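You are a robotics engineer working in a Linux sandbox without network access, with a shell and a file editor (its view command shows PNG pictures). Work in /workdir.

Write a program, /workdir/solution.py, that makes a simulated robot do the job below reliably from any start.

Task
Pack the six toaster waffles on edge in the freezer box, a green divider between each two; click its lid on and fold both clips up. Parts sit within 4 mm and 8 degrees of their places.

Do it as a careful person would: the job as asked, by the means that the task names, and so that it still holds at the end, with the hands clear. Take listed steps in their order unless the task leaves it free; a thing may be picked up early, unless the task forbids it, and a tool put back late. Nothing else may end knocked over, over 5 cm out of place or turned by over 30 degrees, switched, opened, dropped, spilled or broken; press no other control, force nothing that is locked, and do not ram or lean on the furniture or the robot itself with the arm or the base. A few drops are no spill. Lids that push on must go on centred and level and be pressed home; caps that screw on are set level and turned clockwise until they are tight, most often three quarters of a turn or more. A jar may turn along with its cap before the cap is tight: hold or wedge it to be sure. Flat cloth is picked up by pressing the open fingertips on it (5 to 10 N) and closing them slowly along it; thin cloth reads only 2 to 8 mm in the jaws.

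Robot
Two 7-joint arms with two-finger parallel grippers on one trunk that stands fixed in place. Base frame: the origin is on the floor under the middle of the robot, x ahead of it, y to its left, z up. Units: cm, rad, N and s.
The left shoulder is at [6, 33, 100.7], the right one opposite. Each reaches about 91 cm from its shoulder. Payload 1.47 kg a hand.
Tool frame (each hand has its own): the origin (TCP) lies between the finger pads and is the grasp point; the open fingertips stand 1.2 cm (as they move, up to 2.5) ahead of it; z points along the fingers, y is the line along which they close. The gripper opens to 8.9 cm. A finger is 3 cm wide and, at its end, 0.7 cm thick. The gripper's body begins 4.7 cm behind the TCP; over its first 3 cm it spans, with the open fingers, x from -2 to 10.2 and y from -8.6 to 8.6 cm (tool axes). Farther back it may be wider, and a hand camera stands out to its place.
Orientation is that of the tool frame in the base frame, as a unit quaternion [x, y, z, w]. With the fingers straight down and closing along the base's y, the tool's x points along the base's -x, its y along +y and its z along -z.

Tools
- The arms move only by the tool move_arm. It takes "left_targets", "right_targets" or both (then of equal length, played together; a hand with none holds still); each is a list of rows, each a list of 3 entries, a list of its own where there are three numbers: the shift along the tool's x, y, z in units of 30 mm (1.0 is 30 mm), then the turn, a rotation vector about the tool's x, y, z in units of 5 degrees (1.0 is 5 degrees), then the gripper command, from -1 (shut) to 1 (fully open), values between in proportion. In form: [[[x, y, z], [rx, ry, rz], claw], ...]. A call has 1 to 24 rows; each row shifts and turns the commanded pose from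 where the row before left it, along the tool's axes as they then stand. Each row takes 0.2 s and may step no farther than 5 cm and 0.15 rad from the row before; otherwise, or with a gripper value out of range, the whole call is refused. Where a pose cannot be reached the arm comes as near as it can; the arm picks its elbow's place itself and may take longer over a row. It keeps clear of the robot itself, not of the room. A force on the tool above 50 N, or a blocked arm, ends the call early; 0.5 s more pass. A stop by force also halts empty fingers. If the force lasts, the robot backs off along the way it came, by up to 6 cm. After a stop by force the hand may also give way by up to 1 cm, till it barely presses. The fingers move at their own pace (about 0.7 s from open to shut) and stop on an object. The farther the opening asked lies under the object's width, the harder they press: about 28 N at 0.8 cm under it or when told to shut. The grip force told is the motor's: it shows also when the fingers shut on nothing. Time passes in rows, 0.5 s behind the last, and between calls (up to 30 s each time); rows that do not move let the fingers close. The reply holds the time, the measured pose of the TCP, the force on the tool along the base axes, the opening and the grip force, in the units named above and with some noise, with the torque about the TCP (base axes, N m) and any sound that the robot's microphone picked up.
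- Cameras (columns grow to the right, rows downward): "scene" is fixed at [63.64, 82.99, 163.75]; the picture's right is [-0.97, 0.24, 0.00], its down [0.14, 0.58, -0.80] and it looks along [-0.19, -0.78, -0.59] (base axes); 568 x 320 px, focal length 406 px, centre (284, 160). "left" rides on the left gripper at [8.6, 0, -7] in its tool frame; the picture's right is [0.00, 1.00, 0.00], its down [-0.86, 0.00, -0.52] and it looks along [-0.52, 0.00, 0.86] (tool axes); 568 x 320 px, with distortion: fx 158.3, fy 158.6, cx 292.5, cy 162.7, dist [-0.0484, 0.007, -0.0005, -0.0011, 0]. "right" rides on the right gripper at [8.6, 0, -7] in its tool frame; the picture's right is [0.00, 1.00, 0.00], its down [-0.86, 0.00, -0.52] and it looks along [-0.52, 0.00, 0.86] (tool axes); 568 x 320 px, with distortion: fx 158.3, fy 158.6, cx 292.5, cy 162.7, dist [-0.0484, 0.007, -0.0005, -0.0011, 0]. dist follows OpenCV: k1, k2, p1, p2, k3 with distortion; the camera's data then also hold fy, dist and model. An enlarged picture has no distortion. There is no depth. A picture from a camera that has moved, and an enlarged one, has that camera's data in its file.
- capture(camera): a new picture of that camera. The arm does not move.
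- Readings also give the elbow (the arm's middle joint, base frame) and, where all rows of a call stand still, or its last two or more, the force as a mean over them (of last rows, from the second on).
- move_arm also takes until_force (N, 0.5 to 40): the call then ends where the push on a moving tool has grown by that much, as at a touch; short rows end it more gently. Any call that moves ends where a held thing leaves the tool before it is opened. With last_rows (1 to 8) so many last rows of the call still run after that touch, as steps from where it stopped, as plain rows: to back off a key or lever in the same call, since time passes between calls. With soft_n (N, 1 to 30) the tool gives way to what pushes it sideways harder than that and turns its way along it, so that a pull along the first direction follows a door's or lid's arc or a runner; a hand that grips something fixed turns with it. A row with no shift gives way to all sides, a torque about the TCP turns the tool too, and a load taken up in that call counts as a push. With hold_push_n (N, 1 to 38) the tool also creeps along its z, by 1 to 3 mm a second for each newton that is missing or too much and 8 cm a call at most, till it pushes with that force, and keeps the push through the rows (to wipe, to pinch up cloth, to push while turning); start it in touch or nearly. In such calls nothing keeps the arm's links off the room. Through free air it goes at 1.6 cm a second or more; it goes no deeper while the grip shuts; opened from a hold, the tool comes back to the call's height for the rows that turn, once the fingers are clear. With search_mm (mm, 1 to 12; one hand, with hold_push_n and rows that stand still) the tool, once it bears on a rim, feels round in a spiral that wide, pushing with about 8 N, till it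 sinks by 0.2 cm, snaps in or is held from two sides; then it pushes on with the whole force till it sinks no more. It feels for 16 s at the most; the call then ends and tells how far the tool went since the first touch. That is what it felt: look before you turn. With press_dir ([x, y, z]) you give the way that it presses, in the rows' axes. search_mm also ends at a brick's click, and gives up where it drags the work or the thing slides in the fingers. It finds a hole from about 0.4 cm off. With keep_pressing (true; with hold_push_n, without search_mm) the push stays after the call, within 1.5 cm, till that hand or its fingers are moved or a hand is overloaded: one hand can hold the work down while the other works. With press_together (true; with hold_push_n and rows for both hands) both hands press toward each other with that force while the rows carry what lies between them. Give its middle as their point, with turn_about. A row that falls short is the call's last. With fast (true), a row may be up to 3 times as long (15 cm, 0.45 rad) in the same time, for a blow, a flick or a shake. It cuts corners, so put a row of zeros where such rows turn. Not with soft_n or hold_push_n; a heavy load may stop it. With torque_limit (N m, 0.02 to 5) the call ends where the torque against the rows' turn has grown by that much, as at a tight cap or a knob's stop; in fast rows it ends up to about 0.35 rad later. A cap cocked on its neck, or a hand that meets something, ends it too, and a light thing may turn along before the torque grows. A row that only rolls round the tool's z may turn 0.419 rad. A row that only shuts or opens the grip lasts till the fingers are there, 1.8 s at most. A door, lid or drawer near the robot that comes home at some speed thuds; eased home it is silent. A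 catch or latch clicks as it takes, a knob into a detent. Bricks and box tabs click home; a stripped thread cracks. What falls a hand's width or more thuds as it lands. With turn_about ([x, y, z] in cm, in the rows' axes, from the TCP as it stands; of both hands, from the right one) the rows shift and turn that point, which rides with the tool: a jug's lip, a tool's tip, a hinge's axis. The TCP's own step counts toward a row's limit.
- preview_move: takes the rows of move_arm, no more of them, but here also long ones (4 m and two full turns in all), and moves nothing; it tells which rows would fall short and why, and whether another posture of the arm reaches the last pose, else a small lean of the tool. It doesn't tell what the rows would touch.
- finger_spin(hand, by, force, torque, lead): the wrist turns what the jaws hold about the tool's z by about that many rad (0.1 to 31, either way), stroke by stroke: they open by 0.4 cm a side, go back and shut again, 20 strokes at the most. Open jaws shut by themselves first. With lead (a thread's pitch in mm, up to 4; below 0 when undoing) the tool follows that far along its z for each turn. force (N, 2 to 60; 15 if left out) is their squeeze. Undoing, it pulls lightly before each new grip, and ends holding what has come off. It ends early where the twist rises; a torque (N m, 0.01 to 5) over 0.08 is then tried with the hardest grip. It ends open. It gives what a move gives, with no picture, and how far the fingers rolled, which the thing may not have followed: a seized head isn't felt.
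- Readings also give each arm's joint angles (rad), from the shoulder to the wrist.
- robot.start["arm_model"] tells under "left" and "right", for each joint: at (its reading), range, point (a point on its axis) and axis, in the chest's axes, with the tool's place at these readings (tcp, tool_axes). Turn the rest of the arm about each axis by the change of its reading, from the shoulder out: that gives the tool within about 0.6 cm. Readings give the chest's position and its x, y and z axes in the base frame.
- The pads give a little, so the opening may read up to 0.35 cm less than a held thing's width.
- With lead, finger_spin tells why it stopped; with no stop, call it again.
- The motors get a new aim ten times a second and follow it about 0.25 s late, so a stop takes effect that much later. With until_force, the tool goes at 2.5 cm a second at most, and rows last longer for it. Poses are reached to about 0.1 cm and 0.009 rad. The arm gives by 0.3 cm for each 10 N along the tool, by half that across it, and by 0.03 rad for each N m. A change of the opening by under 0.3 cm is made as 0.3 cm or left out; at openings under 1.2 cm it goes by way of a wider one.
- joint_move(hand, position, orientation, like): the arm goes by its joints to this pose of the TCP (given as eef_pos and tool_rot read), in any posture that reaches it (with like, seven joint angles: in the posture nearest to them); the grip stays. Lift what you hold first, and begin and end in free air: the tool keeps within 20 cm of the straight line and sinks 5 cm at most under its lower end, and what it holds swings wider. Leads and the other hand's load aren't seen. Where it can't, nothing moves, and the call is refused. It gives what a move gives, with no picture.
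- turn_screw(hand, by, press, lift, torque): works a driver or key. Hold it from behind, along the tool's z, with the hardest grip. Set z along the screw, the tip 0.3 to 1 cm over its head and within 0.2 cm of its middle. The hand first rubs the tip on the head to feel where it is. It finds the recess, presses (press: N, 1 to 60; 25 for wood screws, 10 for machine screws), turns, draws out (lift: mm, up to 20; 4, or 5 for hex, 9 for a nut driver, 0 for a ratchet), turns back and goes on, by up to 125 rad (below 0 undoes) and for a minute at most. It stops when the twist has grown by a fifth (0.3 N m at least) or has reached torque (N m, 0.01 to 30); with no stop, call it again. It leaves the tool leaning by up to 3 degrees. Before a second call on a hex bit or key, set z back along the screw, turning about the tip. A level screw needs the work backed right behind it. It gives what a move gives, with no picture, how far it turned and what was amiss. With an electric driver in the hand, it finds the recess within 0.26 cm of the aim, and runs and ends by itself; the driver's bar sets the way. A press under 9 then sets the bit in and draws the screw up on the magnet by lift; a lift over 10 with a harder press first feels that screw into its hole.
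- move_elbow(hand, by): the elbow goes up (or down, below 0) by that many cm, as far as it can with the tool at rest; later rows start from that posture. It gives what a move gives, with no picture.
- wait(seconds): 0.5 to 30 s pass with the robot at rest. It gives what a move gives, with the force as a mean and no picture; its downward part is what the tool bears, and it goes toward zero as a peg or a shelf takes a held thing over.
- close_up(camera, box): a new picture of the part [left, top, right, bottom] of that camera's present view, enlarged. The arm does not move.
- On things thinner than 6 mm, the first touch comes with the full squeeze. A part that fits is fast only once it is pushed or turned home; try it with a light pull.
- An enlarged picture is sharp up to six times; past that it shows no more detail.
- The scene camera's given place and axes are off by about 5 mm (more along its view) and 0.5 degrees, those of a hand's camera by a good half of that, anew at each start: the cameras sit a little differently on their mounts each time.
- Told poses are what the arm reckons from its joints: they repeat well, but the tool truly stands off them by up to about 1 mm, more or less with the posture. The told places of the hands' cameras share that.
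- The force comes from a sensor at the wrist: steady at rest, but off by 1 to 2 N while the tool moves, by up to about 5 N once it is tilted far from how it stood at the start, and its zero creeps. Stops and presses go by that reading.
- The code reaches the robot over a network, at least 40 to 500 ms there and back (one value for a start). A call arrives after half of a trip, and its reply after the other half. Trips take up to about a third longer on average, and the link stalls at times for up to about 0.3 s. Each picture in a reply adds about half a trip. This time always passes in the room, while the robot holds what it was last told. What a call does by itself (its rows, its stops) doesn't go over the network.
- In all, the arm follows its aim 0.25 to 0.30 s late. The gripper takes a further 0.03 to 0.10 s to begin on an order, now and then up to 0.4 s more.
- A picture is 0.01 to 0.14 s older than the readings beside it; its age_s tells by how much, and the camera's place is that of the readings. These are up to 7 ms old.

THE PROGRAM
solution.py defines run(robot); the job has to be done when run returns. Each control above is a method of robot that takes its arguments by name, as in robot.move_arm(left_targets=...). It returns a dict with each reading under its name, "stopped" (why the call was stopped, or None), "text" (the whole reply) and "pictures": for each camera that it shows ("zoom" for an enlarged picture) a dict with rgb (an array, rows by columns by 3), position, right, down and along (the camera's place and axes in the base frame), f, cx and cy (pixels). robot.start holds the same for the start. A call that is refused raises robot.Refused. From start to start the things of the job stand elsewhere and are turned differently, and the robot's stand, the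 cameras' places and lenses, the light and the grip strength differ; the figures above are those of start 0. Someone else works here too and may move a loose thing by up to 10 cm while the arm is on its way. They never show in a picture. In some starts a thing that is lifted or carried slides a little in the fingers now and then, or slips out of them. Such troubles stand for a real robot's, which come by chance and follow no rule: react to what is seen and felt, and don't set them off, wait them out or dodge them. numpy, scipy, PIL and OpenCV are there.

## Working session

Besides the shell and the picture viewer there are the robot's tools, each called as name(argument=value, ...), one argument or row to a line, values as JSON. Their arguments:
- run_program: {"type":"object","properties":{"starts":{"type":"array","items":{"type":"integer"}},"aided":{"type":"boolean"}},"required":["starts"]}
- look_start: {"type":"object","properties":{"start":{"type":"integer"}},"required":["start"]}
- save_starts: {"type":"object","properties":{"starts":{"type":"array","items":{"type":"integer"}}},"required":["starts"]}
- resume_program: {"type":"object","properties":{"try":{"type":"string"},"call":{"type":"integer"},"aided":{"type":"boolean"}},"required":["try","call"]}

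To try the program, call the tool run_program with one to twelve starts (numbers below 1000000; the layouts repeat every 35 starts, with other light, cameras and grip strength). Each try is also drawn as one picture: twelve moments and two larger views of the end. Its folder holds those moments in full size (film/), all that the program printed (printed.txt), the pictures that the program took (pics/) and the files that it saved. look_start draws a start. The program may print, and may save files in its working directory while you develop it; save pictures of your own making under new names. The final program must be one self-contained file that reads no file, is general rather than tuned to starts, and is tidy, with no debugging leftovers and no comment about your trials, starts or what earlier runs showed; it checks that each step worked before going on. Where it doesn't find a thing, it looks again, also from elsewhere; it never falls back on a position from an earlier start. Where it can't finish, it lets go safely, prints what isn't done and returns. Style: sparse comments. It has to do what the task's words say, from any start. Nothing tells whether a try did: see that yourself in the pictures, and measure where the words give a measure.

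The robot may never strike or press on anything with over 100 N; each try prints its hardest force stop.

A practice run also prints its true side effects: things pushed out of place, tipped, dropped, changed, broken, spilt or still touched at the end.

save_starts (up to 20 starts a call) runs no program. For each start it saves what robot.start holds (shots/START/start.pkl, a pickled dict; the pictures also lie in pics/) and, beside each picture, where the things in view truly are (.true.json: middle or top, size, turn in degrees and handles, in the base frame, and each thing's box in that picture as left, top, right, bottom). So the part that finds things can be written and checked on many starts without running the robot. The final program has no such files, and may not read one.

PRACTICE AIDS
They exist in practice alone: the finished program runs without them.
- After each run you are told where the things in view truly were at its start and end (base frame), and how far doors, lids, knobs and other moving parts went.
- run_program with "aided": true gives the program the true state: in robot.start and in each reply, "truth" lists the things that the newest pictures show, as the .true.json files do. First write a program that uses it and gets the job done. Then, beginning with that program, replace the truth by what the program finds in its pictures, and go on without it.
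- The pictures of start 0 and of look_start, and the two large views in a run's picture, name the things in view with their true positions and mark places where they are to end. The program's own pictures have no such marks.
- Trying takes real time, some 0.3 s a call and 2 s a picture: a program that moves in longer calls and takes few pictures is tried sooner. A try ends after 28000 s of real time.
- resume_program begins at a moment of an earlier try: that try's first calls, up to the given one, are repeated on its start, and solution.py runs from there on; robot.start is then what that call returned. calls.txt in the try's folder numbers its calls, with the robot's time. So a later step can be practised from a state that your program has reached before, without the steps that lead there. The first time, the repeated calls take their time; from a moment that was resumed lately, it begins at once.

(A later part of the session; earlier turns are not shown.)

```bash
cd /workdir && cat src/10_head.py src/20_view.py src/30_edges.py
```

```text
"""Pack six waffles and five dividers in the freezer box, click its lid on and shut both clips."""
import itertools
from collections import namedtuple
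from contextlib import suppress

import cv2
import numpy as np
from scipy.ndimage import gaussian_filter1d
from scipy.optimize import least_squares, linear_sum_assignment
from scipy.spatial.transform import Rotation

# Sizes in cm. A thing's x runs across the box or rack, its y along it.
COUNTER = 91.1
BOX_X, BOX_Y, BOX_H, WALL, FLOOR, PITCH = 5.5, 9.6, 6.6, 0.3, 0.4, 3.1
HINGE_X, HINGE_H, CLIP_LEN, CLIP_Y, SHUT_WIDTH = 6.25, 4.8, 2.65, 2.4, 13.2
LID_H, LID_SEAT, HANDLE_H, HANDLE_X, HANDLE_Y = 5.0, 6.25, 2.1, 0.8, 3.5
ARM_LENGTH, WRIST_BACK, WRIST_SIDE = 64.88, 24.68, 7.6
CAMERA_AT, CAMERA_AXIS = np.array([8.6, 0, -7.0]), np.array([-0.52, 0, 0.855])
EASY_POSTURE = [0, -0.5, 0, 1.8, 0, 1.8, 0]
FULL_OPEN, FINGER_HALF = 8.9, 1.5
UP = np.array([0, 0, 1.0])
rad = np.radians

# Weights on a picture's tones under which a thing stands out from its ground by about 1.
BLUE, GREY, GREEN, GOLD, DARK = (1.1, 0, 0, 0), (5, 0, 0, 0), (0, 1.15, 0, 0), (0, 0, 4.5, 0.15), (0, 0, 0, -1)

Part = namedtuple("Part", "name count x y z corner tone spacing stand clear jaw squeeze release")
DIVIDER = Part("divider", count=5, x=5.1, y=0.15, z=3.7, corner=0.6, tone=GREEN, spacing=3.6, stand=4.3,
               clear=9.2, jaw=1.8, squeeze=0.0, release=1.5)
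WAFFLE = Part("waffle", count=6, x=4.95, y=0.85, z=4.95, corner=4.95, tone=GOLD, spacing=3.7, stand=5.75,
              clear=12.2, jaw=2.7, squeeze=1.63, release=2.05)

# How freely a fit may shift and turn a thing.
LYING = np.array([1, 1, 0, 0, 0, 0.2])
HANGING = np.array([1, 1, 0.4, 0.03, 0.03, 0.2])

NUDGES = ((0, 0), (0, 0.2), (0, -0.2), (-0.25, 0), (0.25, 0), (0, 0.4), (0, -0.4))
# A fingertip's way up a clip: its distance from the box's middle and the share of its rise.
FOLD = ((9.2, 0), (8.4, 0), (8.4, 0), (8.3, 0.16), (8.1, 0.32), (7.8, 0.48), (7.4, 0.66), (7.05, 0.85), (6.87, 1))


class Setback(Exception):
    """A step went wrong and may be tried again."""


class Stuck(Exception):
    """The job cannot go on."""


def turn(vector):
    return Rotation.from_rotvec(vector).as_matrix()


def turn_vector(matrix):
    return Rotation.from_matrix(matrix).as_rotvec()


def wrap(angle, period=2 * np.pi):
    return (angle + period / 2) % period - period / 2


def bearing(vector):
    return np.arctan2(vector[1], vector[0])


class Pose:
    def __init__(self, p=(0, 0, 0), r=None):
        self.p = np.array(p, float)
        self.r = np.eye(3) if r is None else r

    def __call__(self, points):
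        return np.asarray(points, float) @ self.r.T + self.p

    def __mul__(self, other):
        return Pose(self(other.p), self.r @ other.r)

    def __add__(self, shift):
        return Pose(self.p + shift, self.r)

    def inverse(self):
        return Pose(-self.p @ self.r, self.r.T)

    def at_height(self, z):
        return Pose([self.p[0], self.p[1], z], self.r)

    def facing(self, heading):
        """The same symmetric thing, with its x as near to the heading as can be."""
        return self if np.cos(self.yaw - heading) >= 0 else self * HALF_TURN

    @property
    def yaw(self):
        return bearing(self.r[:, 0])


HALF_TURN = Pose(r=turn(np.pi * UP))


def level(p, yaw):
    return Pose(p, turn(yaw * UP))


def apart(one, other):
    return np.hypot(*(one.p - other.p)[:2])


def agree(one, other, distance=0.6):
    return apart(one, other) < distance and abs(wrap(one.yaw - other.yaw, np.pi)) < distance / 9


def offsets(part, spacing):
    return [spacing * (k - (part.count - 1) / 2) for k in range(part.count)]


def hand_frame(heading, lean=0.0, roll=0.0):
    """Fingers down, camera toward the heading; lean swings the tips that way, roll to its left."""
    return turn(heading * UP) @ turn([np.pi + roll, 0, 0]) @ turn([0, lean, 0])


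def hand_heading(r):
    return np.arctan2(r[1, 0] + r[0, 1], r[0, 0] - r[1, 1])


def tips_ahead(opening):
    return np.interp(opening, [0, 2, 4, 6, 7, FULL_OPEN], [2.47, 2.42, 2.27, 1.97, 1.75, 1.2])


def block(xs, ys, zs):
    return np.array(list(itertools.product(xs, ys, zs)), float)


BOX_BULK = block((-BOX_X, BOX_X), (-BOX_Y, BOX_Y), (0, 9))
LID_BULK = block((-BOX_X - 0.3, BOX_X + 0.3), (-BOX_Y - 0.3, BOX_Y + 0.3), (0, LID_H))


def hand_shape(opening):
    """Convex pieces that cover the gripper as its own camera sees it, in the tool frame."""
    y, z = opening / 2, tips_ahead(opening)
    finger = np.vstack([block((-1.6, 1.6), (y - 0.05, y + 0.95), [z + 0.12]),
                        block((-1.6, 1.6), (y - 0.05, y + 1.55), (z - 0.7, z - 5))])
    links = np.vstack([block((-1.6, 1.8), (y, y + 2.6), [z - 3.6]), block((-2, 2.1), (0.4 * y, 5.4 + 0.7 * y), [-5.2])])
    return [finger, finger * [1, -1, 1], links, links * [1, -1, 1], block((-2, 3.1), (-9, 9), (-5, -8))]


class View:
    """A picture and its camera, corrected by the camera's error on its mount."""

    def __init__(self, picture, mount=None, hidden=()):
        self.picture, self.rgb = picture, np.ascontiguousarray(picture["rgb"], np.uint8)
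        self.focal = np.array([picture["f"], picture.get("fy", picture["f"])])
        self.centre = np.array([picture["cx"], picture["cy"]]) - 0.5
        self.dist = np.array(picture.get("dist", np.zeros(5)), float)
        axes = np.column_stack([picture["right"], picture["down"], picture["along"]])
        self.told = Pose(picture["position"], Rotation.from_matrix(axes).as_matrix())
        self.pose = self.told * (mount or Pose())
        red, green, blue = cv2.split(np.log(cv2.GaussianBlur(self.rgb.astype(np.float32), (0, 0), 0.7) + 8))
        gold = 2 * green - red - blue - 2.5 * np.maximum(green - red + 0.08, 0)
        lead = green - np.maximum(red, blue) + 0.08
        self.tones = np.dstack([blue - red, np.tanh(np.maximum(5 * lead, 0.8 * lead)), np.maximum(gold, 0), red])
        self.hide(hidden)

    def hide(self, shapes):
        mask = np.zeros(self.rgb.shape[:2], np.uint8)
        for points in shapes:
            pixels = self.project(np.linspace(points[:, None], points[None], 5)).reshape(-1, 2)
            cv2.fillConvexPoly(mask, cv2.convexHull(np.clip(pixels, -9999, 9999).astype(np.int32)), 1)
        self.tones[mask > 0] = np.nan

    def project(self, points):
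        c = (np.asarray(points, float) - self.pose.p) @ self.pose.r
        flat = c[..., :2] / np.maximum(c[..., 2:], 1e-2)
        k1, k2, p1, p2, k3 = self.dist
        rr = np.minimum((flat * flat).sum(-1, keepdims=True), 8)
        gain = 1 + rr * (k1 + rr * (k2 + rr * k3)) + 2 * np.clip(flat @ [[p2], [p1]], -0.1, 0.1)
        return (flat * gain + rr * [p2, p1]) * self.focal + self.centre

    def sample(self, points, image=None):
        """The picture's tones at a grid of points; nan where they cannot be seen."""
        pixels = np.clip(self.project(points), -9, 9999).astype(np.float32)
        return cv2.remap(self.tones if image is None else image, pixels, None, cv2.INTER_LINEAR,
                         borderValue=[np.nan] * 4)


def grid(centre, cells, cell, z):
    steps = np.arange(-cells, cells + 1) * cell
    return np.stack(np.broadcast_arrays(centre[0] + steps, centre[1] + steps[:, None], z), -1)


def edge(start, end, out, tone, depth=1.0, spacing=0.5):
    """Rows of: point, outward direction, direction along, tone weights, depth of the thing behind it."""
    along = np.subtract(end, start)
    count = max(2, round(np.linalg.norm(along) / spacing) + 1)
    rest = [*out, *along / np.linalg.norm(along), *tone, depth]
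    return np.array([[*point, *rest] for point in np.linspace(start, end, count)])


def mirrored(rows, axis):
    flip = np.ones(rows.shape[1])
    flip[axis:9:3] = -1
    return np.vstack([rows, rows * flip])


def rectangle(x, y, z, tone, depth=1.0):
    return np.vstack([mirrored(edge((x, 0.4 - y, z), (x, y - 0.4, z), (1, 0, 0), tone, depth, 0.8), 0),
                      mirrored(edge((0.4 - x, y, z), (x - 0.4, y, z), (0, 1, 0), tone, depth, 0.6), 1)])


def beyond(eye, rows):
    return ((eye - rows[:, :3]) * rows[:, 3:6]).sum(1)


def open_fingers(eye):
    return mirrored(np.vstack([edge((-1.5, 4.53, -2.0), (-1.5, 4.53, 0.7), (0, -1, 0), DARK, spacing=0.3),
                               edge((-1.0, 4.55, 1.15), (1.0, 4.55, 1.15), (0, -1, 0), DARK, spacing=0.3),
                               edge((1.35, 4.82, 1.15), (1.35, 5.07, 1.15), (1, 0, 0), DARK, spacing=0.08),
                               edge((1.35, 5.29, 0.1), (1.35, 5.29, 0.8), (0, 1, 0), DARK, spacing=0.15),
                               edge((1.0, 5.77, -2.0), (1.0, 5.77, -0.5), (0, 1, 0), DARK, spacing=0.2)]), 1)


def box_edges(eye):
    rim = rectangle(BOX_X, BOX_Y, BOX_H, GREY, WALL / 2)
    rim[beyond(eye, rim) > 0, 2] = 0
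    end, top = HINGE_X + CLIP_LEN, HINGE_H + 0.15
    clip = np.vstack([edge((end, 0.3 - CLIP_Y, top + 0.5), (end, CLIP_Y - 0.3, top + 0.5), (1, 0, 0), BLUE),
                      mirrored(edge((HINGE_X, CLIP_Y, top), (end - 0.4, CLIP_Y, top), (0, 1, 0), BLUE, spacing=0.3), 1)])
    clips = mirrored(clip, 0)
    clips[beyond(eye, clips) > 0, 2] = top - 0.3
    return np.vstack([rim, clips])


def lid_edges(eye):
    top = rectangle(BOX_X - 0.06, BOX_Y - 0.08, LID_H, BLUE)
    # Seen along a side, the blue rim below merges with the top.
    slant = beyond(eye, top) / (eye[2] - LID_H)
    return top[(slant < -0.07) | (slant > 0.06)]


def part_edges(part):
    def edges(eye):
        rows, middle = [], np.array([part.x, 0, part.z]) - [part.corner, 0, part.corner]
        if part is DIVIDER:
            rows.append(edge((-4.85, part.y, part.z), (4.85, part.y, part.z), (0, 1, 0), part.tone, part.y))
        else:
            arc = [(4.7 * np.sin(a), part.y, 4.7 * np.cos(a)) for a in rad(np.linspace(-60, 60, 20))]
            rows += [edge(a, b, (0, 1, 0), part.tone, part.y) for a, b in zip(arc[::2], arc[1::2])]
        for side in (-1, 1):
            centre = middle * [side, 0, 1 if side * eye[0] < part.x else -1]
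            sight = eye - centre
            angle = np.arctan2(sight[0], sight[2]) + side * np.arccos(min(1, part.corner / np.hypot(*sight[::2])))
            out = np.array([np.sin(angle), 0, np.cos(angle)])
            tip = centre + part.corner * out
            # The end away from the camera is the crisper one, and counts for more.
            spacing = part.y / (15 if side * eye[0] < -3 else 5)
            rows.append(edge(tip, tip + [0, 0.4 * part.y, 0], out, part.tone, spacing=spacing))
        return mirrored(np.vstack(rows), 1)

    return edges


def row_edges(part):
    def edges(eye):
        rows = part_edges(part)(eye)[::2]
        return np.vstack([rows + y * np.eye(rows.shape[1])[1] for y in offsets(part, part.spacing)])

    return edges


def matches(views, model, guess, reach, swing, cell):
    """Level poses near the guess at which the model's edges show, with a score up to 1, the best first."""
    rows = model(guess.inverse()(views[0].pose.p) if len(views) == 1 and reach < 5 else 40 * UP)
    gap = max(0.2, 1.4 * cell)
    probes = np.stack([rows[:, :3] - rows[:, 3:6] * np.minimum(gap, rows[:, 13:]), rows[:, :3] + rows[:, 3:6] * gap], 1)
    size = np.linalg.norm(probes[..., :2], axis=-1).max()
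    cells, margin = int(reach / cell), int(size / cell) + 2
    tones, groups, counts = np.unique(np.float32(rows[:, 9:13]), axis=0, return_inverse=True, return_counts=True)
    keys = list(zip(np.rint(rows[:, 2] / (2 * cell)) * 2 * cell, groups.ravel()))
    images = [cv2.GaussianBlur(view.tones, (5, 5), 0.3 * cell * view.focal[0] / np.linalg.norm(view.pose.p - guess.p))
              for view in views]
    planes = {}
    for z, group in set(keys):
        points = grid(guess.p, cells + margin, cell, guess.p[2] + z)
        layers = [view.sample(points, image) @ tones[group] for view, image in zip(views, images)]
        planes[z, group] = np.float32(np.ma.masked_invalid(layers).mean(0).filled(np.nan))
    width = 2 * cells + 1
    yaws, scores = guess.yaw + np.linspace(-swing, swing, 2 * int(np.ceil(swing * size / (1.6 * cell))) + 1), []
    for yaw in yaws:
        total, in_sight = np.zeros((2, len(tones), width, width), np.float32)
        for key, pair in zip(keys, np.rint(level((0, 0, 0), yaw)(probes) / cell).astype(int) + margin):
            contrast = np.subtract(*[planes[key][y:y + width, x:x + width] for x, y, _ in pair])
            seen = np.isfinite(contrast)
            total[key[1]] += np.where(seen, np.clip(contrast, -0.5, 1), 0)
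            in_sight[key[1]] += seen
        means = np.maximum(total, 0) / np.maximum(in_sight, (0.55 if len(views) == 1 else 0.9) * counts[:, None, None])
        scores.append(means.prod(0) ** (1 / len(tones)))
    places = grid(guess.p, cells, cell, guess.p[2]).reshape(-1, 3)
    yaws, scores = yaws[np.argmax(scores, 0).ravel()], np.max(scores, 0).ravel()
    while True:
        best = scores.argmax()
        pose = level(places[best], yaws[best])
        yield pose, float(scores[best])
        scores[(abs(pose.inverse()(places)) < [9, 2.4, 1]).all(1)] = 0


def search(views, model, guess, reach, swing=np.pi / 2, cell=0.4):
    return next(matches(views, model, guess, reach, swing, cell))


def trace(view, rows, pose, width):
    """Which rows have an edge in the picture within the width, and where, in the thing's frame."""
    steps = np.linspace(-1.3 * width, 1.3 * width, 53)
    across = rows[:, None, :3] + steps[:, None] * rows[:, None, 3:6]
    tones = np.mean([view.sample(pose(across + side * rows[:, None, 6:9])) for side in (-0.05, 0, 0.05)], 0)
    profile = np.einsum("nsk,nk->ns", tones, rows[:, 9:13])
    fall = -np.nan_to_num(gaussian_filter1d(profile, 2, axis=1, order=1, truncate=2.5))
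    peak = (fall * np.exp(-0.5 * (steps / width) ** 2))[:, 6:-6].argmax(1) + 6
    index = np.arange(len(rows))
    before, at, after = (fall[index, peak + k] for k in (-1, 0, 1))
    fine = np.clip((after - before) / np.maximum(2 * (2 * at - before - after), 1e-9), -1, 1)
    found = (profile[index, peak - 6] - profile[index, peak + 6] > 0.22) & (at >= np.maximum(before, after))
    return found, rows[:, :3] + (steps[peak] + fine * (steps[1] - steps[0]))[:, None] * rows[:, 3:6]


def edge_misses(rows, eye, rays):
    normals = np.cross(rays, rows[:, 6:9])
    return ((rows[:, :3] - eye) * normals).sum(1) / np.linalg.norm(normals, axis=1)


def fit(view, model, pose, play, widths=(0.45, 0.22)):
    """Move the pose, about as freely as play allows per axis, onto the picture's edges.

    Returns it with the share of the edges in sight that agree with it.
    """
    def moved(x):
        return pose * Pose(x[:3] * play[:3], turn(x[3:] * play[3:]))

    def misses(x):
        back = moved(x).inverse()
        return np.concatenate([edge_misses(rows[found], back(view.pose.p), rays @ back.r.T)] + 16 * [0.01 * x])

    x = np.zeros(6)
    for width in widths:
        rows = model(moved(x).inverse()(view.pose.p))
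        found, points = trace(view, rows, moved(x), width)
        rays = moved(x)(points[found]) - view.pose.p
        x = least_squares(misses, x, loss="cauchy", f_scale=width / 4).x
    in_sight = np.isfinite(view.sample(moved(x)(rows[None, :, :3]))[0, :, 0]).sum()
    return moved(x), (abs(misses(x)[:found.sum()]) < 0.11).sum() / max(in_sight, 0.3 * len(rows))


def pinpoint(view, model, guess, least, widths=(0.45, 0.22)):
    """The exact pose of a thing that stands near the guess, or None if it is not there."""
    pose, score = search([view], model, guess, 1.6, 0.14, 0.15)
    return fit(view, model, pose, LYING, widths)[0] if score > least else None
```

```bash
cd /workdir && cat src/40_mount.py src/50_arm.py
```

```text
def counter_matches(views):
    """Rays of two views each that meet in one speck of the counter."""
    centre = np.mean([view.pose([0, 0, 28]) for view in views], 0)
    sift, cells, cell = cv2.SIFT_create(2500, contrastThreshold=0.012, enable_precise_upscale=True), 280, 0.1
    spots = []
    for view in views:
        grey = view.sample(grid(centre, cells, cell, COUNTER), cv2.cvtColor(view.rgb, cv2.COLOR_RGB2GRAY))
        keys, codes = sift.detectAndCompute(grey, None)
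        places = np.array([[*((np.array(key.pt) - cells) * cell + centre[:2]), COUNTER] for key in keys])
        if len(keys) > 10:
            spots.append((view, places, codes))
    pairs = []
    for (one, places, codes), (two, others, other_codes) in itertools.combinations(spots, 2):
        matches = cv2.BFMatcher(cv2.NORM_L2, True).match(codes, other_codes)
        a, b = places[[m.queryIdx for m in matches]], others[[m.trainIdx for m in matches]]
        near = np.flatnonzero((np.linalg.norm(a - b, axis=1) < 1.8) & [m.distance < 260 for m in matches])
        near = near[::len(near) // 150 + 1]
        pairs.append([(view.told, view.pose.inverse()(points[near])) for view, points in ((one, a), (two, b))])
    return pairs


def mount_error(views, tools):
    """How the camera sits on the hand: the counter has to lie still, the open fingers where they belong."""
    pairs = counter_matches(views)
    fingers, rays = [], []
    for view, tool in zip(views, tools):
        seen = fit(view, open_fingers, tool, (0.5, 0.5, 0.5, 0, 0, 0), (0.9, 0.5, 0.3))[0]
        rows = open_fingers(None)
        found, points = trace(view, rows, seen, 0.25)
        fingers.append(rows[found])
        rays.append((seen(points[found]) - view.pose.p) @ view.pose.r)
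    fingers, rays, camera = np.vstack(fingers), np.vstack(rays), tools[0].inverse() * views[0].told

    def landing(eye, directions):
        directions = directions @ eye.r.T
        return eye.p[:2] + directions[:, :2] * (COUNTER - eye.p[2]) / directions[:, 2:]

    def misses(x):
        mount = Pose(x[:3], turn(x[3:] / 50))
        eye = camera * mount
        gaps = [np.subtract(*[landing(told * mount, part) for told, part in pair]).ravel() for pair in pairs]
        return np.concatenate(gaps + 12 * [edge_misses(fingers, eye.p, rays @ eye.r.T)] + 50 * [0.04 * x])

    x = np.zeros(6)
    for scale in (0.3, 0.1, 0.05):
        x = least_squares(misses, x, loss="cauchy", f_scale=scale).x
    return Pose(x[:3], turn(x[3:] / 50))


class Arm:
    def __init__(self, robot, side, readings):
        self.robot, self.side, self.readings = robot, side, readings
        model = robot.start["arm_model"][side]
        self.shoulder = np.add(readings["chest position"], model["point"][0])
        self.wrist_sign = -np.sign(np.dot(model["axis"][6], model["tool_axes"][2]))
        self.aim, self.jaw = self.pose, FULL_OPEN
        self.lens = View(robot.start["pictures"][side])
        self.lens.pose = self.pose.inverse() * self.lens.pose
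        self.mount = None

    def read(self, name):
        return np.array(self.readings[f"{self.side}_{name}"], float)

    @property
    def pose(self):
        return Pose(self.read("eef_pos"), Rotation.from_quat(self.read("tool_rot")).as_matrix())

    def toward(self, pose):
        return bearing(pose.p - self.shoulder)

    def twist(self, pose):
        return abs(wrap(hand_heading(pose.r) - self.toward(pose)))

    def slack(self, *poses):
        """How much farther the arm could stretch at the worst of these poses."""
        spans = []
        for pose in poses:
            wrist = (pose([0, 0, -WRIST_BACK]) - self.shoulder) @ pose.r
            spans.append(np.hypot(wrist[2], np.hypot(*wrist[:2]) - WRIST_SIDE))
        return ARM_LENGTH - max(spans)

    def within(self, pose):
        """The pose, drawn toward the shoulder till the arm can reach it."""
        for _ in range(200):
            if self.slack(pose) > 0.6:
                break
            pose = pose + (self.shoulder - pose.p) * [0.004, 0.004, 0]
        return pose

    def between(self, start, goal, step):
        """Poses from start to goal, turning the way that the wrist joint has room for."""
        swing = wrap(hand_heading(goal.r) - hand_heading(start.r))
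        if abs(swing) > 0.5:
            wrist = (self.wrist_sign * self.read("joint angles")[6]
                     + wrap(hand_heading(start.r) - hand_heading(self.aim.r))
                     - wrap(self.toward(goal) - self.toward(self.aim)))
            swing = wrap(wrist + swing) - wrist
        rest = turn_vector((turn(swing * UP) @ start.r).T @ goal.r)
        turning = (abs(swing) + np.linalg.norm(rest)) / min(0.138 + step / 500, step / 8)
        count = int(max(np.linalg.norm(goal.p - start.p) / step, turning)) + 1
        return [Pose(start.p + t * (goal.p - start.p), turn(t * swing * UP) @ start.r @ turn(t * rest))
                for t in np.arange(1, count + 1) / count]

    def through(self, goals, step):
        return [pose for start, goal in zip([self.aim, *goals], goals) for pose in self.between(start, goal, step)]

    def rows(self, poses):
        claw = float(np.clip(2 * self.jaw / FULL_OPEN - 1, -1, 1))
        steps = [a.inverse() * b for a, b in zip([self.aim] + poses, poses)]
        return [[(s.p / 3).tolist(), (turn_vector(s.r) / rad(5)).tolist(), claw] for s in steps]

    def move(self, *goals, jaw=None, step=4.0, pressing=False, **options):
        """Go through the goals. Returns whether a touch, felt with until_force, ended the move."""
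        if jaw is not None:
            self.jaw = jaw
        poses = self.through([self.within(pose) for pose in self.through(goals, step)], 4.9)
        for k in range(0, len(poses), 24):
            stopped = drive({self: poses[k:k + 24]}, **options)
            if stopped and "as much as was asked" in stopped:
                return True
            if stopped:
                raise Setback(stopped)
            miss = self.aim.inverse() * self.pose
            if pressing:
                continue
            if np.linalg.norm(miss.p) > 0.5 or np.linalg.norm(turn_vector(miss.r)) > 0.04:
                self.aim = self.pose
                raise Setback(f"the {self.side} arm fell short")
            self.aim *= Pose(0.3 * miss.p, turn(0.3 * turn_vector(miss.r)))
        return False

    def travel(self, goal, height=COUNTER + 16.5, jaw=None):
        """Up to the height, across and down to the goal."""
        self.move(*[pose.at_height(height) for pose in (self.aim, goal) if pose.p[2] < height], goal, jaw=jaw)

    def is_wound_up(self):
        return abs(self.read("joint angles")[2]) > 1.3

    def park(self):
        pose = Pose(self.shoulder + [27, 12 * np.sign(self.shoulder[1]), 20], hand_frame(0))
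        with suppress(Setback):
            self.travel(pose, COUNTER + 18)
        if self.is_wound_up() and self.pose.p[2] > COUNTER + 17:
            self.readings.update(self.robot.joint_move(
                hand=self.side, position=pose.p.tolist(), like=EASY_POSTURE,
                orientation=Rotation.from_matrix(pose.r).as_quat().tolist()))
            self.aim = self.pose

    def grip(self, width):
        for _ in range(3):
            self.move(self.aim, jaw=width, pressing=True)
            if abs(self.read("opening") - width) < 0.3 or self.read("grip_force") > 2:
                break
        return float(self.read("opening"))

    def view(self, picture, hidden=()):
        return View(picture, self.mount, [*map(self.pose, hand_shape(self.read("opening"))), *hidden])

    def look(self, points=None, hidden=()):
        """A new picture, enlarged round these points if some are given."""
        if points is None:
            return self.view(self.robot.capture(camera=self.side)["pictures"][self.side], hidden)
        pixels = self.lens.project(self.pose.inverse()(points))
        size = np.array(self.lens.rgb.shape[1::-1])
        low = np.clip(pixels.min(0), 0, size - 40)
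        frame = [int(v) for v in (*low, *np.clip(pixels.max(0), low + 40, size))]
        return self.view(self.robot.close_up(camera=self.side, box=frame)["pictures"]["zoom"], hidden)

    def look_at(self, spot, distance=27.0, swing=0, lean=23, hidden=()):
        """Look down on the spot, leaning as much more as its distance needs."""
        for lean in range(lean, 66, 6):
            r = hand_frame(self.toward(spot) + rad(swing), rad(lean))
            pose = Pose(spot.at_height(COUNTER + 4).p - r @ (CAMERA_AT + distance * CAMERA_AXIS), r)
            if self.slack(pose) > 1:
                break
        self.travel(pose.at_height(max(pose.p[2], COUNTER + 18)))
        return self.look(hidden=hidden)

    def survey(self, spot, hidden=()):
        """Views from above the middle and both ends of a thing."""
        self.jaw = FULL_OPEN
        spot += turn(self.toward(spot) * UP) @ [-4, 0, 0]
        return [self.look_at(spot * Pose([0, y, 0]), 29, hidden=hidden) for y in (-8, 0, 8)]

    def calibrate(self, spot):
        views, tools = [], []
        spot = level(self.shoulder, self.toward(spot)) * Pose([min(apart(spot, Pose(self.shoulder)), 50), 0, 0])
        self.travel(self.aim, jaw=FULL_OPEN)
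        for stance in ((24, 75, 25), (24, 0, 0), (34, 0, 46), (24, -75, 25)):
            views.append(self.look_at(spot, *stance))
            tools.append(self.pose)
        self.mount = mount_error([View(view.picture) for view in views], tools)


def drive(paths, **options):
    """One call that leads each of these arms through its poses. Returns why it was stopped, if it was."""
    first = next(iter(paths))
    reply = first.robot.move_arm(**{arm.side + "_targets": arm.rows(poses) for arm, poses in paths.items()}, **options)
    first.readings.update(reply, sounds=first.readings["sounds"] + str(reply.get("heard") or ""))
    for arm, poses in paths.items():
        arm.aim = arm.pose if reply["stopped"] else poses[-1]
    return reply["stopped"]
```

```bash
cd /workdir && cat src/60_job.py
```

```text
def part_hold(part, lean):
    """The tool's pose on a part that it takes from above by its faces."""
    r = hand_frame(0, rad(lean))
    # Leaning far over a divider, the gripper's body would reach down to the waffles behind it.
    depth = np.interp(lean, (25, 35, 45), (2.6, 1.9, 0.85)) if part is DIVIDER else 2.1 - 1.25 * r[0, 2]
    return Pose([0.9 * r[0, 2], 0, part.z - depth] - 2.45 * r[:, 2], r)


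def lid_hold(heading, lean, width):
    """The tool's pose on the lid's handle, with the fingertips just clear of its top."""
    r = hand_frame(heading, rad(lean))
    lowest = turn(heading * UP) @ [-FINGER_HALF * max(0, 1 - lean / 45), 0, LID_H + 0.25]
    return Pose(lowest - r @ [-FINGER_HALF, 0, tips_ahead(width)], r)


class Pusher:
    """A way for one shut hand to fold the clip on the +x side of a box pose."""

    def __init__(self, arm, side, inward, first_lean, last_lean, roll):
        self.arm, self.side, self.inward, self.leans, self.roll = arm, side, inward, (first_lean, last_lean), roll
        self.tip = np.array([FINGER_HALF if inward else -FINGER_HALF, 0, 2.45])
        self.above, self.shut = self.at(10, 7), self.at(6.4, 6.9, 1)
        self.possible = arm.twist(self.shut) < 2.2 and arm.slack(self.above, self.shut) > 1.2
        strain = last_lean - 35 if inward else first_lean + 5 * max(last_lean, 0)
        self.effort = strain + abs(roll) + 25 * arm.twist(self.shut)
        self.forearm = np.linspace(arm.shoulder, self.shut([0, 0, -WRIST_BACK]), 12)[:, :2]

    def at(self, x, z, progress=0.0):
        r = hand_frame(np.pi * self.inward, rad(np.interp(progress, (0, 1), self.leans)), rad(self.roll))
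        return self.side * Pose([x, 0, z] - r @ self.tip, r)

    def fingertip(self):
        return self.side.inverse()(self.arm.pose(self.tip))

    def sees_clip_open(self):
        view = self.arm.look(self.side(block((5, 10), (-4, 4), (3, 8))))
        patch = self.side(block((7.9, 8.3), np.linspace(-1.8, 1.8, 7), [HINGE_H + 0.2]))
        return (view.sample(patch[None]) @ BLUE > 0.25).mean() > 0.3


def clip_plan(arms, box):
    """The easiest pair of pushers for the two clips, with the arms well apart."""
    def ways(arm, side):
        leans = ((0, 0, 0), (0, 10, 0), (0, 20, 0), (0, 20, 4), (1, 35, 35), (1, 45, 45), (1, 55, 55))
        rolls = (0, 15, -15, 25, -25, 35, -35, 45, -45)
        pushers = [Pusher(arm, side, inward, first, last - 12 * (abs(roll) > 25 and not inward), roll)
                   for (inward, first, last), roll in itertools.product(leans, rolls)]
        return [pusher for pusher in pushers if pusher.possible]

    def effort(pair):
        gap = min(np.linalg.norm(a.forearm - b.forearm[-1], axis=1).min() for a, b in (pair, pair[::-1]))
        return pair[0].effort + pair[1].effort + 12 * max(0, 26 - gap)

    pairs = [pair for side in (box, box * HALF_TURN)
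             for pair in itertools.product(ways(arms[0], side), ways(arms[1], side * HALF_TURN))]
    if not pairs:
        raise Stuck("the clips are out of reach")
    return min(pairs, key=effort)


class Job:
    def __init__(self, robot):
        self.robot, self.readings = robot, dict(robot.start, sounds="")
        self.arms = [Arm(robot, side, self.readings) for side in ("left", "right")]
        self.arm = self.box = self.lid = self.way_back = None
        self.stands, self.misses = {}, []

    def use(self, arm):
        if arm is not self.arm:
            self.arms[arm is self.arms[0]].park()
            self.arm = arm
        if arm.mount is None and self.box:
            arm.calibrate(self.next_to(self.box))
        if arm.is_wound_up():
            arm.park()

    def next_to(self, pose):
        """The neighbouring place in the row of things that begins with the lid."""
        return pose + (pose.p - self.lid.p) * [1, 1, 0] * 15 / apart(pose, self.lid)

    def locate(self, name, model, guess, least, hidden=()):
        """Look for a thing at the guess, then round about it."""
        ring = [guess + 22 * turn(angle * UP)[:, 0] for angle in self.arm.toward(guess) + rad([180, 90, 0, -90])]
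        for spot in [guess, *ring]:
            for _ in range(3):
                views = self.arm.survey(spot, hidden)
                found, score = search(views, model, search(views, model, spot, 24)[0], 8, 0.12, 0.2)
                if score > least and agree(found, spot, 3):
                    return found.facing(guess.yaw)
                spot = found
        raise Stuck(f"the {name} cannot be found")

    def locate_box(self):
        self.box = self.locate("box", box_edges, self.box, 0.4)

    def get_bearings(self):
        views = [View(self.robot.start["pictures"]["scene"])]
        views += [arm.view(self.robot.start["pictures"][arm.side]) for arm in self.arms]
        hint = search(views, lid_edges, Pose([60, 0, COUNTER]), 60, cell=0.6)[0]
        self.arms.sort(key=lambda arm: apart(hint, Pose(arm.shoulder)))
        for aside, arm in itertools.product((0.45, 1.3), self.arms):
            self.use(arm)
            spot = Pose([55, aside * arm.shoulder[1], COUNTER])
            views = [arm.look_at(spot, 34, lean=40)]
            (box, box_score), (self.lid, lid_score) = (search(views, model, spot, 46) for model in (box_edges, lid_edges))
            if box_score > 0.4 and lid_score > 0.6:
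                break
        else:
            raise Stuck("the box and its lid cannot be found")
        self.arms.sort(key=lambda arm: apart(self.lid, Pose(arm.shoulder)))
        self.box = box.facing(self.arms[0].toward(box))
        self.use(self.arms[0])

    def find_stand(self, part):
        guess = self.next_to(self.stands.get(DIVIDER, self.box)).at_height(COUNTER + part.stand)
        self.stands[part] = self.locate(f"{part.name}s", row_edges(part), guess, 0.35, [self.box(BOX_BULK)])
        return [self.stands[part] * Pose([0, y, 0]) for y in offsets(part, part.spacing)]

    def take_stock(self, part, count):
        """Where the parts that are still to be packed stand now."""
        views = self.arm.survey(self.stands[part], [self.box(BOX_BULK)])
        found = itertools.islice(matches(views, part_edges(part), self.stands[part], 21, 0.6, 0.2), count + 3)
        found = [pose for pose, score in found if score > 0.3]
        return sorted(found, key=lambda pose: sum(apart(pose, miss) < 1.5 for miss in self.misses))[:count]

    def slot(self, part, y):
        return self.box * Pose([0, y, FLOOR + part.z])

    def next_transfer(self, part, stock, free):
        """Share the parts out among the free places so that all can be reached, and choose the next."""
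        def easiest(y, item):
            slot, ways = self.slot(part, y), [(1e3, None, None, item)]
            for arm, lean, turned in itertools.product(self.arms, (15, 25, 35, 45), (0, 1)):
                hold, source = part_hold(part, lean), item.facing(slot.yaw + turned * np.pi)
                above = (source + 4.5 * UP, slot.at_height(COUNTER + 8.4 + part.z))
                if arm.twist(source * hold) < 2.3 and arm.slack(*[pose * hold for pose in above]) > 1:
                    spread = (apart(source, shoulder) - apart(slot, shoulder)) ** 2 / 1000
                    effort = lean + 15 * arm.twist(source * hold) + 8 * turned + 50 * (arm is self.arms[1])
                    ways.append((effort - spread, arm, hold, source))
            return min(ways, key=lambda way: way[0])

        shoulder = Pose(self.arms[0].shoulder)
        ways = [[easiest(y, item) for item in stock] for y in free]
        pairs = zip(*linear_sum_assignment([[way[0] for way in row] for row in ways]))
        pairs = [(ways[i][j][1] is self.arms[0], apart(stock[j], shoulder), i, j) for i, j in pairs if ways[i][j][1]]
        if not pairs:
            raise Stuck(f"no {part.name} stands within reach, and {len(free)} more are needed")
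        i, j = min(pairs)[2:]
        del stock[j]
        return (*ways[i][j][1:], free[i])

    def look_closely(self, part, pose):
        return self.arm.look(pose(block((-6, 6), (-5, 5), (-part.z, part.z))))

    def sight_part(self, part, pose):
        return pinpoint(self.look_closely(part, pose), part_edges(part), pose, 0.55, (0.3, 0.9, 0.45, 0.22))

    def sight_box(self, hidden=()):
        """Take the box's pose from a new picture. Returns the picture if the box is where it was."""
        view = self.arm.look(self.box(block((-9.5, 10), (-10.5, 10.5), (4, 7))), hidden)
        expected, found = self.box, pinpoint(view, box_edges, self.box, 0.4)
        if found:
            self.box = found
        else:
            self.locate_box()
        return view if found and agree(found, expected, 0.8) else None

    def pick(self, part, item, hold):
        """Grip the part where it stands. Returns the tool's pose on it."""
        arm = self.arm
        for _ in range(3):
            arm.travel(item * hold + 4.5 * UP, jaw=part.jaw)
            expected, item = item, self.sight_part(part, item)
            if not item:
                self.misses.append(expected)
                raise Setback(f"a {part.name} is not where it was")
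            if agree(item, expected):
                break
        if arm.move(item * hold + 3.2 * UP, item * hold, until_force=4):
            raise Setback(f"the fingers met something beside a {part.name}")
        if arm.grip(part.squeeze) < part.y:
            raise Setback(f"the fingers missed a {part.name}")
        self.way_back = arm.aim
        hold = Pose((item.inverse() * arm.pose).p * [1, 0, 1], hold.r)
        arm.move(arm.aim + 3.5 * UP, step=1)
        return hold

    def carry(self, part, hold, y):
        """Bring the part over its place. Returns the tool's pose on it as seen there."""
        for _ in range(3):
            above = self.slot(part, y).at_height(COUNTER + part.clear + part.z) * hold
            self.arm.travel(above, above.p[2])
            view = self.sight_box()
            if view:
                held = self.arm.pose * hold.inverse()
                play = np.array([part is DIVIDER, 1, 0, 0, 0, 0])
                seen, share = fit(view, part_edges(part), held, play, (0.8, 0.45, 0.22))
                if share < 0.25 and self.arm.read("grip_force") < 10:
                    self.way_back = None
                    raise Setback(f"the {part.name} is no longer in the fingers")
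                return seen.inverse() * self.arm.pose if share > 0.5 else hold
        raise Stuck("the box cannot be made out")

    def lead_in(self, hold, slot):
        """Dip the divider's near corner into its slot, slide it up to the wall, then swing the far one down."""
        def cornered(x, height, tilt):
            corner = Pose([-DIVIDER.x, 0, -DIVIDER.z])
            swung = Pose([x, 0, BOX_H - FLOOR + height], turn([0, -rad(tilt), 0]))
            return slot * corner * swung * corner.inverse() * hold

        arm, depth = self.arm, -0.6
        arm.move(cornered(0.45, 2, 7))
        if arm.move(cornered(0.45, depth, 7), step=0.25, until_force=3):
            depth += arm.pose.p[2] - cornered(0.45, depth, 7).p[2] + 0.6
            arm.move(cornered(0.45, depth, 7))
        swing = [cornered(-0.06, depth, 7)] * 2 + [cornered(-0.06, depth, 0), cornered(-0.03, depth - 0.6, 0)]
        return not arm.move(*swing, step=0.2, until_force=5)

    def insert(self, part, hold, y):
        """Lower the part into its place, far enough to be let go."""
        for nudge in NUDGES:
            hold = self.carry(part, hold, y)
            slot = self.slot(part, y) * Pose([*nudge, 0])
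            if part is WAFFLE or self.lead_in(hold, slot):
                self.arm.move(slot * hold + 0.1 * UP, step=1, until_force=4)
                if self.arm.pose.p[2] - (slot * hold).p[2] < 3:
                    return
        raise Setback(f"a {part.name} would not go in")

    def put_back(self, jaw):
        """Set what the hand holds down where it was taken."""
        self.arm.travel(self.way_back + 8 * UP, self.way_back.p[2] + 11.5)
        self.arm.move(self.way_back, step=1, until_force=4)
        self.let_go(jaw)

    def let_go(self, jaw):
        self.way_back = None
        self.arm.grip(jaw)
        self.arm.move(self.arm.aim + 4.5 * UP, step=2)

    def is_seated(self, part, hold, y):
        slot = self.slot(part, y)
        above = slot * hold + 4.5 * UP
        self.arm.travel(above, above.p[2] + min(apart(above, self.arm.aim), 4))
        return search([self.look_closely(part, slot)], part_edges(part), slot, 0.5, 0.07, 0.15)[1] > 0.47

    def pack(self, part):
        self.use(self.arms[0])
        stock, free = self.find_stand(part), offsets(part, PITCH)
        for _ in range(part.count + 8):
            if len(stock) < len(free):
                stock = self.take_stock(part, len(free))
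            arm, hold, item, y = self.next_transfer(part, stock, free)
            try:
                self.use(arm)
                self.insert(part, self.pick(part, item, hold), y)
                self.let_go(part.release)
            except Setback as setback:
                self.recover(setback, part.release)
            if self.is_seated(part, hold, y):
                free.remove(y)
            if not free:
                return
        raise Stuck(f"{len(free)} {part.name}s would not go in")

    def recover(self, setback, jaw):
        """Free the hand after a setback."""
        for _ in range(3):
            print("Trying again:", setback)
            try:
                if self.way_back and "left the tool" not in str(setback):
                    return self.put_back(jaw)
                return self.let_go(max(jaw, self.arm.jaw))
            except Setback as another:
                setback = another
                self.arm.park()
        raise Stuck(str(setback))

    def lid_way(self):
        """The easiest grip on the handle that reaches both the lid and the box."""
        arm, ways = self.arm, []
        for lean, quarter, box in itertools.product(range(10, 61, 10), range(4), (self.box, self.box * HALF_TURN)):
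            width = 2 * (HANDLE_X if quarter % 2 else HANDLE_Y)
            hold = lid_hold(quarter * np.pi / 2, lean, width)
            if arm.slack(self.lid * hold + 3 * UP, box * hold + 11 * UP) > 1:
                ways.append((lean + 4.6 * width + 10 * (arm.twist(box * hold) + arm.twist(self.lid * hold)), hold, width, box))
        if not ways:
            raise Stuck("the lid is out of reach")
        return min(ways, key=lambda way: way[0])[1:]

    def sight_lid(self, pose):
        return pinpoint(self.arm.look(pose(LID_BULK * [1.25, 1.15, 1])), lid_edges, pose, 0.55)

    def pick_lid(self, hold, width):
        arm = self.arm
        arm.travel(self.lid * hold + 3 * UP, jaw=min(width + 2.4, FULL_OPEN))
        lid = self.sight_lid(self.lid)
        if not lid:
            raise Setback("the lid is not where it was")
        if arm.move(lid * hold + 2.6 * UP, lid * hold, until_force=4):
            raise Setback("the fingers met something beside the handle")
        if abs(arm.grip(width - 1.2) - width) > 0.6:
            raise Setback("the fingers missed the handle")
        self.lid, self.way_back = self.sight_lid(lid) or lid, arm.aim
        return self.lid.inverse() * arm.pose

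    def lid_is_home(self):
        return self.readings["sounds"].rfind("snap") > self.readings["sounds"].rfind("pop")

    def press_lid(self):
        arm, rest = self.arm, self.arm.aim
        while not self.lid_is_home() and arm.read("force")[2] < 38 and rest.p[2] - arm.aim.p[2] < 6:
            arm.move(arm.aim + -0.35 * UP, step=0.2, pressing=True)
        arm.move(arm.pose, pressing=True)
        return self.lid_is_home()

    def set_lid_on(self, hold):
        arm, height = self.arm, (self.box * hold).p[2] + 12
        beside = self.box.facing(arm.toward(self.box)) * Pose([-15, 0, 0])
        arm.travel((beside.facing(self.box.yaw) * hold).at_height(height), height)
        before = self.box
        self.sight_box([(arm.pose * hold.inverse())(LID_BULK)])
        if agree(before, self.box, 0.5):
            self.box = before
        arm.travel((self.box * hold).at_height(height), height)
        for x, y in ((0, 0), (0, 0), (0.25, 0), (-0.25, 0), (0, 0.25), (0, -0.25)):
            held = arm.pose * hold.inverse()
            seen, share = fit(arm.look(held(LID_BULK * [1.25, 1.15, 1])), lid_edges, held, HANGING, (1.2, 0.5, 0.22))
            if share > 0.4 and np.linalg.norm(seen(LID_BULK) - held(LID_BULK), axis=1).max() > 0.6:
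                hold = seen.inverse() * arm.pose
            goal = self.box * Pose([x, y, LID_SEAT]) * hold
            arm.move(goal + 4.8 * UP)
            if not arm.move(goal + 0.8 * UP, step=1, until_force=4):
                arm.move(goal + -0.6 * UP, step=0.2, until_force=4)
            if arm.pose.p[2] - goal.p[2] < 0.6 and self.press_lid():
                return True
            arm.move(goal + 4.8 * UP, step=1)
        return False

    def close_lid(self):
        self.use(self.arms[0])
        for attempt in range(5):
            if attempt:
                self.lid = self.locate("lid", lid_edges, self.lid, 0.65)
            hold, width, self.box = self.lid_way()
            jaw = min(width + 2.4, FULL_OPEN)
            self.arm.travel(self.box * hold + 11 * UP, jaw=jaw)
            self.sight_box()
            try:
                if self.set_lid_on(self.pick_lid(hold, width)):
                    self.let_go(jaw)
                    return
                self.put_back(jaw)
            except Setback as setback:
                self.recover(setback, jaw)
        raise Stuck("the lid would not click on")

    def locate_closed_box(self):
        lid = self.box + LID_SEAT * UP
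        self.lid = self.sight_lid(lid) or self.locate("closed box", lid_edges, lid, 0.65)
        self.box = self.lid.at_height(COUNTER)

    def press_lid_again(self):
        handle = self.lid * self.lid_way()[0]
        self.arm.travel(handle + 4 * UP, COUNTER + 20, jaw=0)
        if self.arm.move(handle, step=0.3, until_force=4):
            self.press_lid()
        self.arm.move(handle + 4 * UP)

    def fold(self, plan):
        """Swing both clips up at once, so that the box cannot slide away from either hand."""
        paths = {}
        for pusher in plan:
            pusher.arm.travel(pusher.above, COUNTER + 18, jaw=0)
        for pusher in plan:
            pusher.arm.move(pusher.at(9.7, 4.2), until_force=4)
            low = np.clip(pusher.fingertip()[2] + 0.05, 4.2, 4.9)
            paths[pusher.arm] = [pusher.at(x, low + (6.8 - low) * rise, rise) for x, rise in FOLD]
        stopped = drive(paths)
        if stopped:
            raise Setback(stopped)

    def squeeze(self, plan):
        """Press both clips home at once, so that each hand backs the other. Returns whether both took."""
        rests = [pusher.arm.aim for pusher in plan]
        for _ in range(30):
            drive({p.arm: [p.arm.aim + (0.4 * (rest.p[2] - p.arm.pose.p[2]) * UP - 0.13 * p.side.r[:, 0])]
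                   for p, rest in zip(plan, rests)})
            force = max(np.linalg.norm(p.arm.read("force")) for p in plan)
            clicks = self.readings["sounds"].count("click")
            if clicks >= 2 or force > 40 or not self.lid_is_home():
                break
        # Two clicks at once sound as one; then the width between the fingertips tells.
        shut = clicks >= 2 or (clicks == 1 and sum(p.fingertip()[0] for p in plan) + 0.016 * force < SHUT_WIDTH)
        drive({p.arm: [Pose((p.arm.aim.p + rest.p) / 2, rest.r), rest, rest + 3 * p.side.r[:, 0]]
               for p, rest in zip(plan, rests)})
        return shut and not any(pusher.sees_clip_open() for pusher in plan)

    def shut_clips(self):
        for _ in range(3):
            self.locate_closed_box()
            if not self.lid_is_home():
                self.press_lid_again()
            plan, shut = clip_plan(self.arms, self.box), False
            try:
                self.fold(plan)
                shut = self.squeeze(plan)
            except Setback as setback:
                print("Trying again:", setback)
            self.arms[1].park()
            self.arm.travel(self.arm.aim.at_height(COUNTER + 18))
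            self.arm.look_at(self.box, 31)
            if shut and self.lid_is_home():
                return
        raise Stuck("the clips would not catch")

    def withdraw(self):
        if self.way_back:
            with suppress(Setback):
                self.put_back(min(self.arm.read("opening") + 1, FULL_OPEN))
        for arm in self.arms[::-1]:
            with suppress(Setback):
                arm.park()


def run(robot):
    job = Job(robot)
    steps = [("finding the box", job.get_bearings), ("packing the dividers", lambda: job.pack(DIVIDER)),
             ("packing the waffles", lambda: job.pack(WAFFLE)), ("clicking the lid on", job.close_lid),
             ("folding the clips up", job.shut_clips)]
    try:
        while steps:
            steps[0][1]()
            del steps[0]
        print("Done: the box is packed, its lid is on and both clips are up.")
    except (Setback, Stuck, robot.Refused) as trouble:
        print(f"Stopped: {trouble}. Not done: {', '.join(name for name, _ in steps)}.")
    job.withdraw()
```

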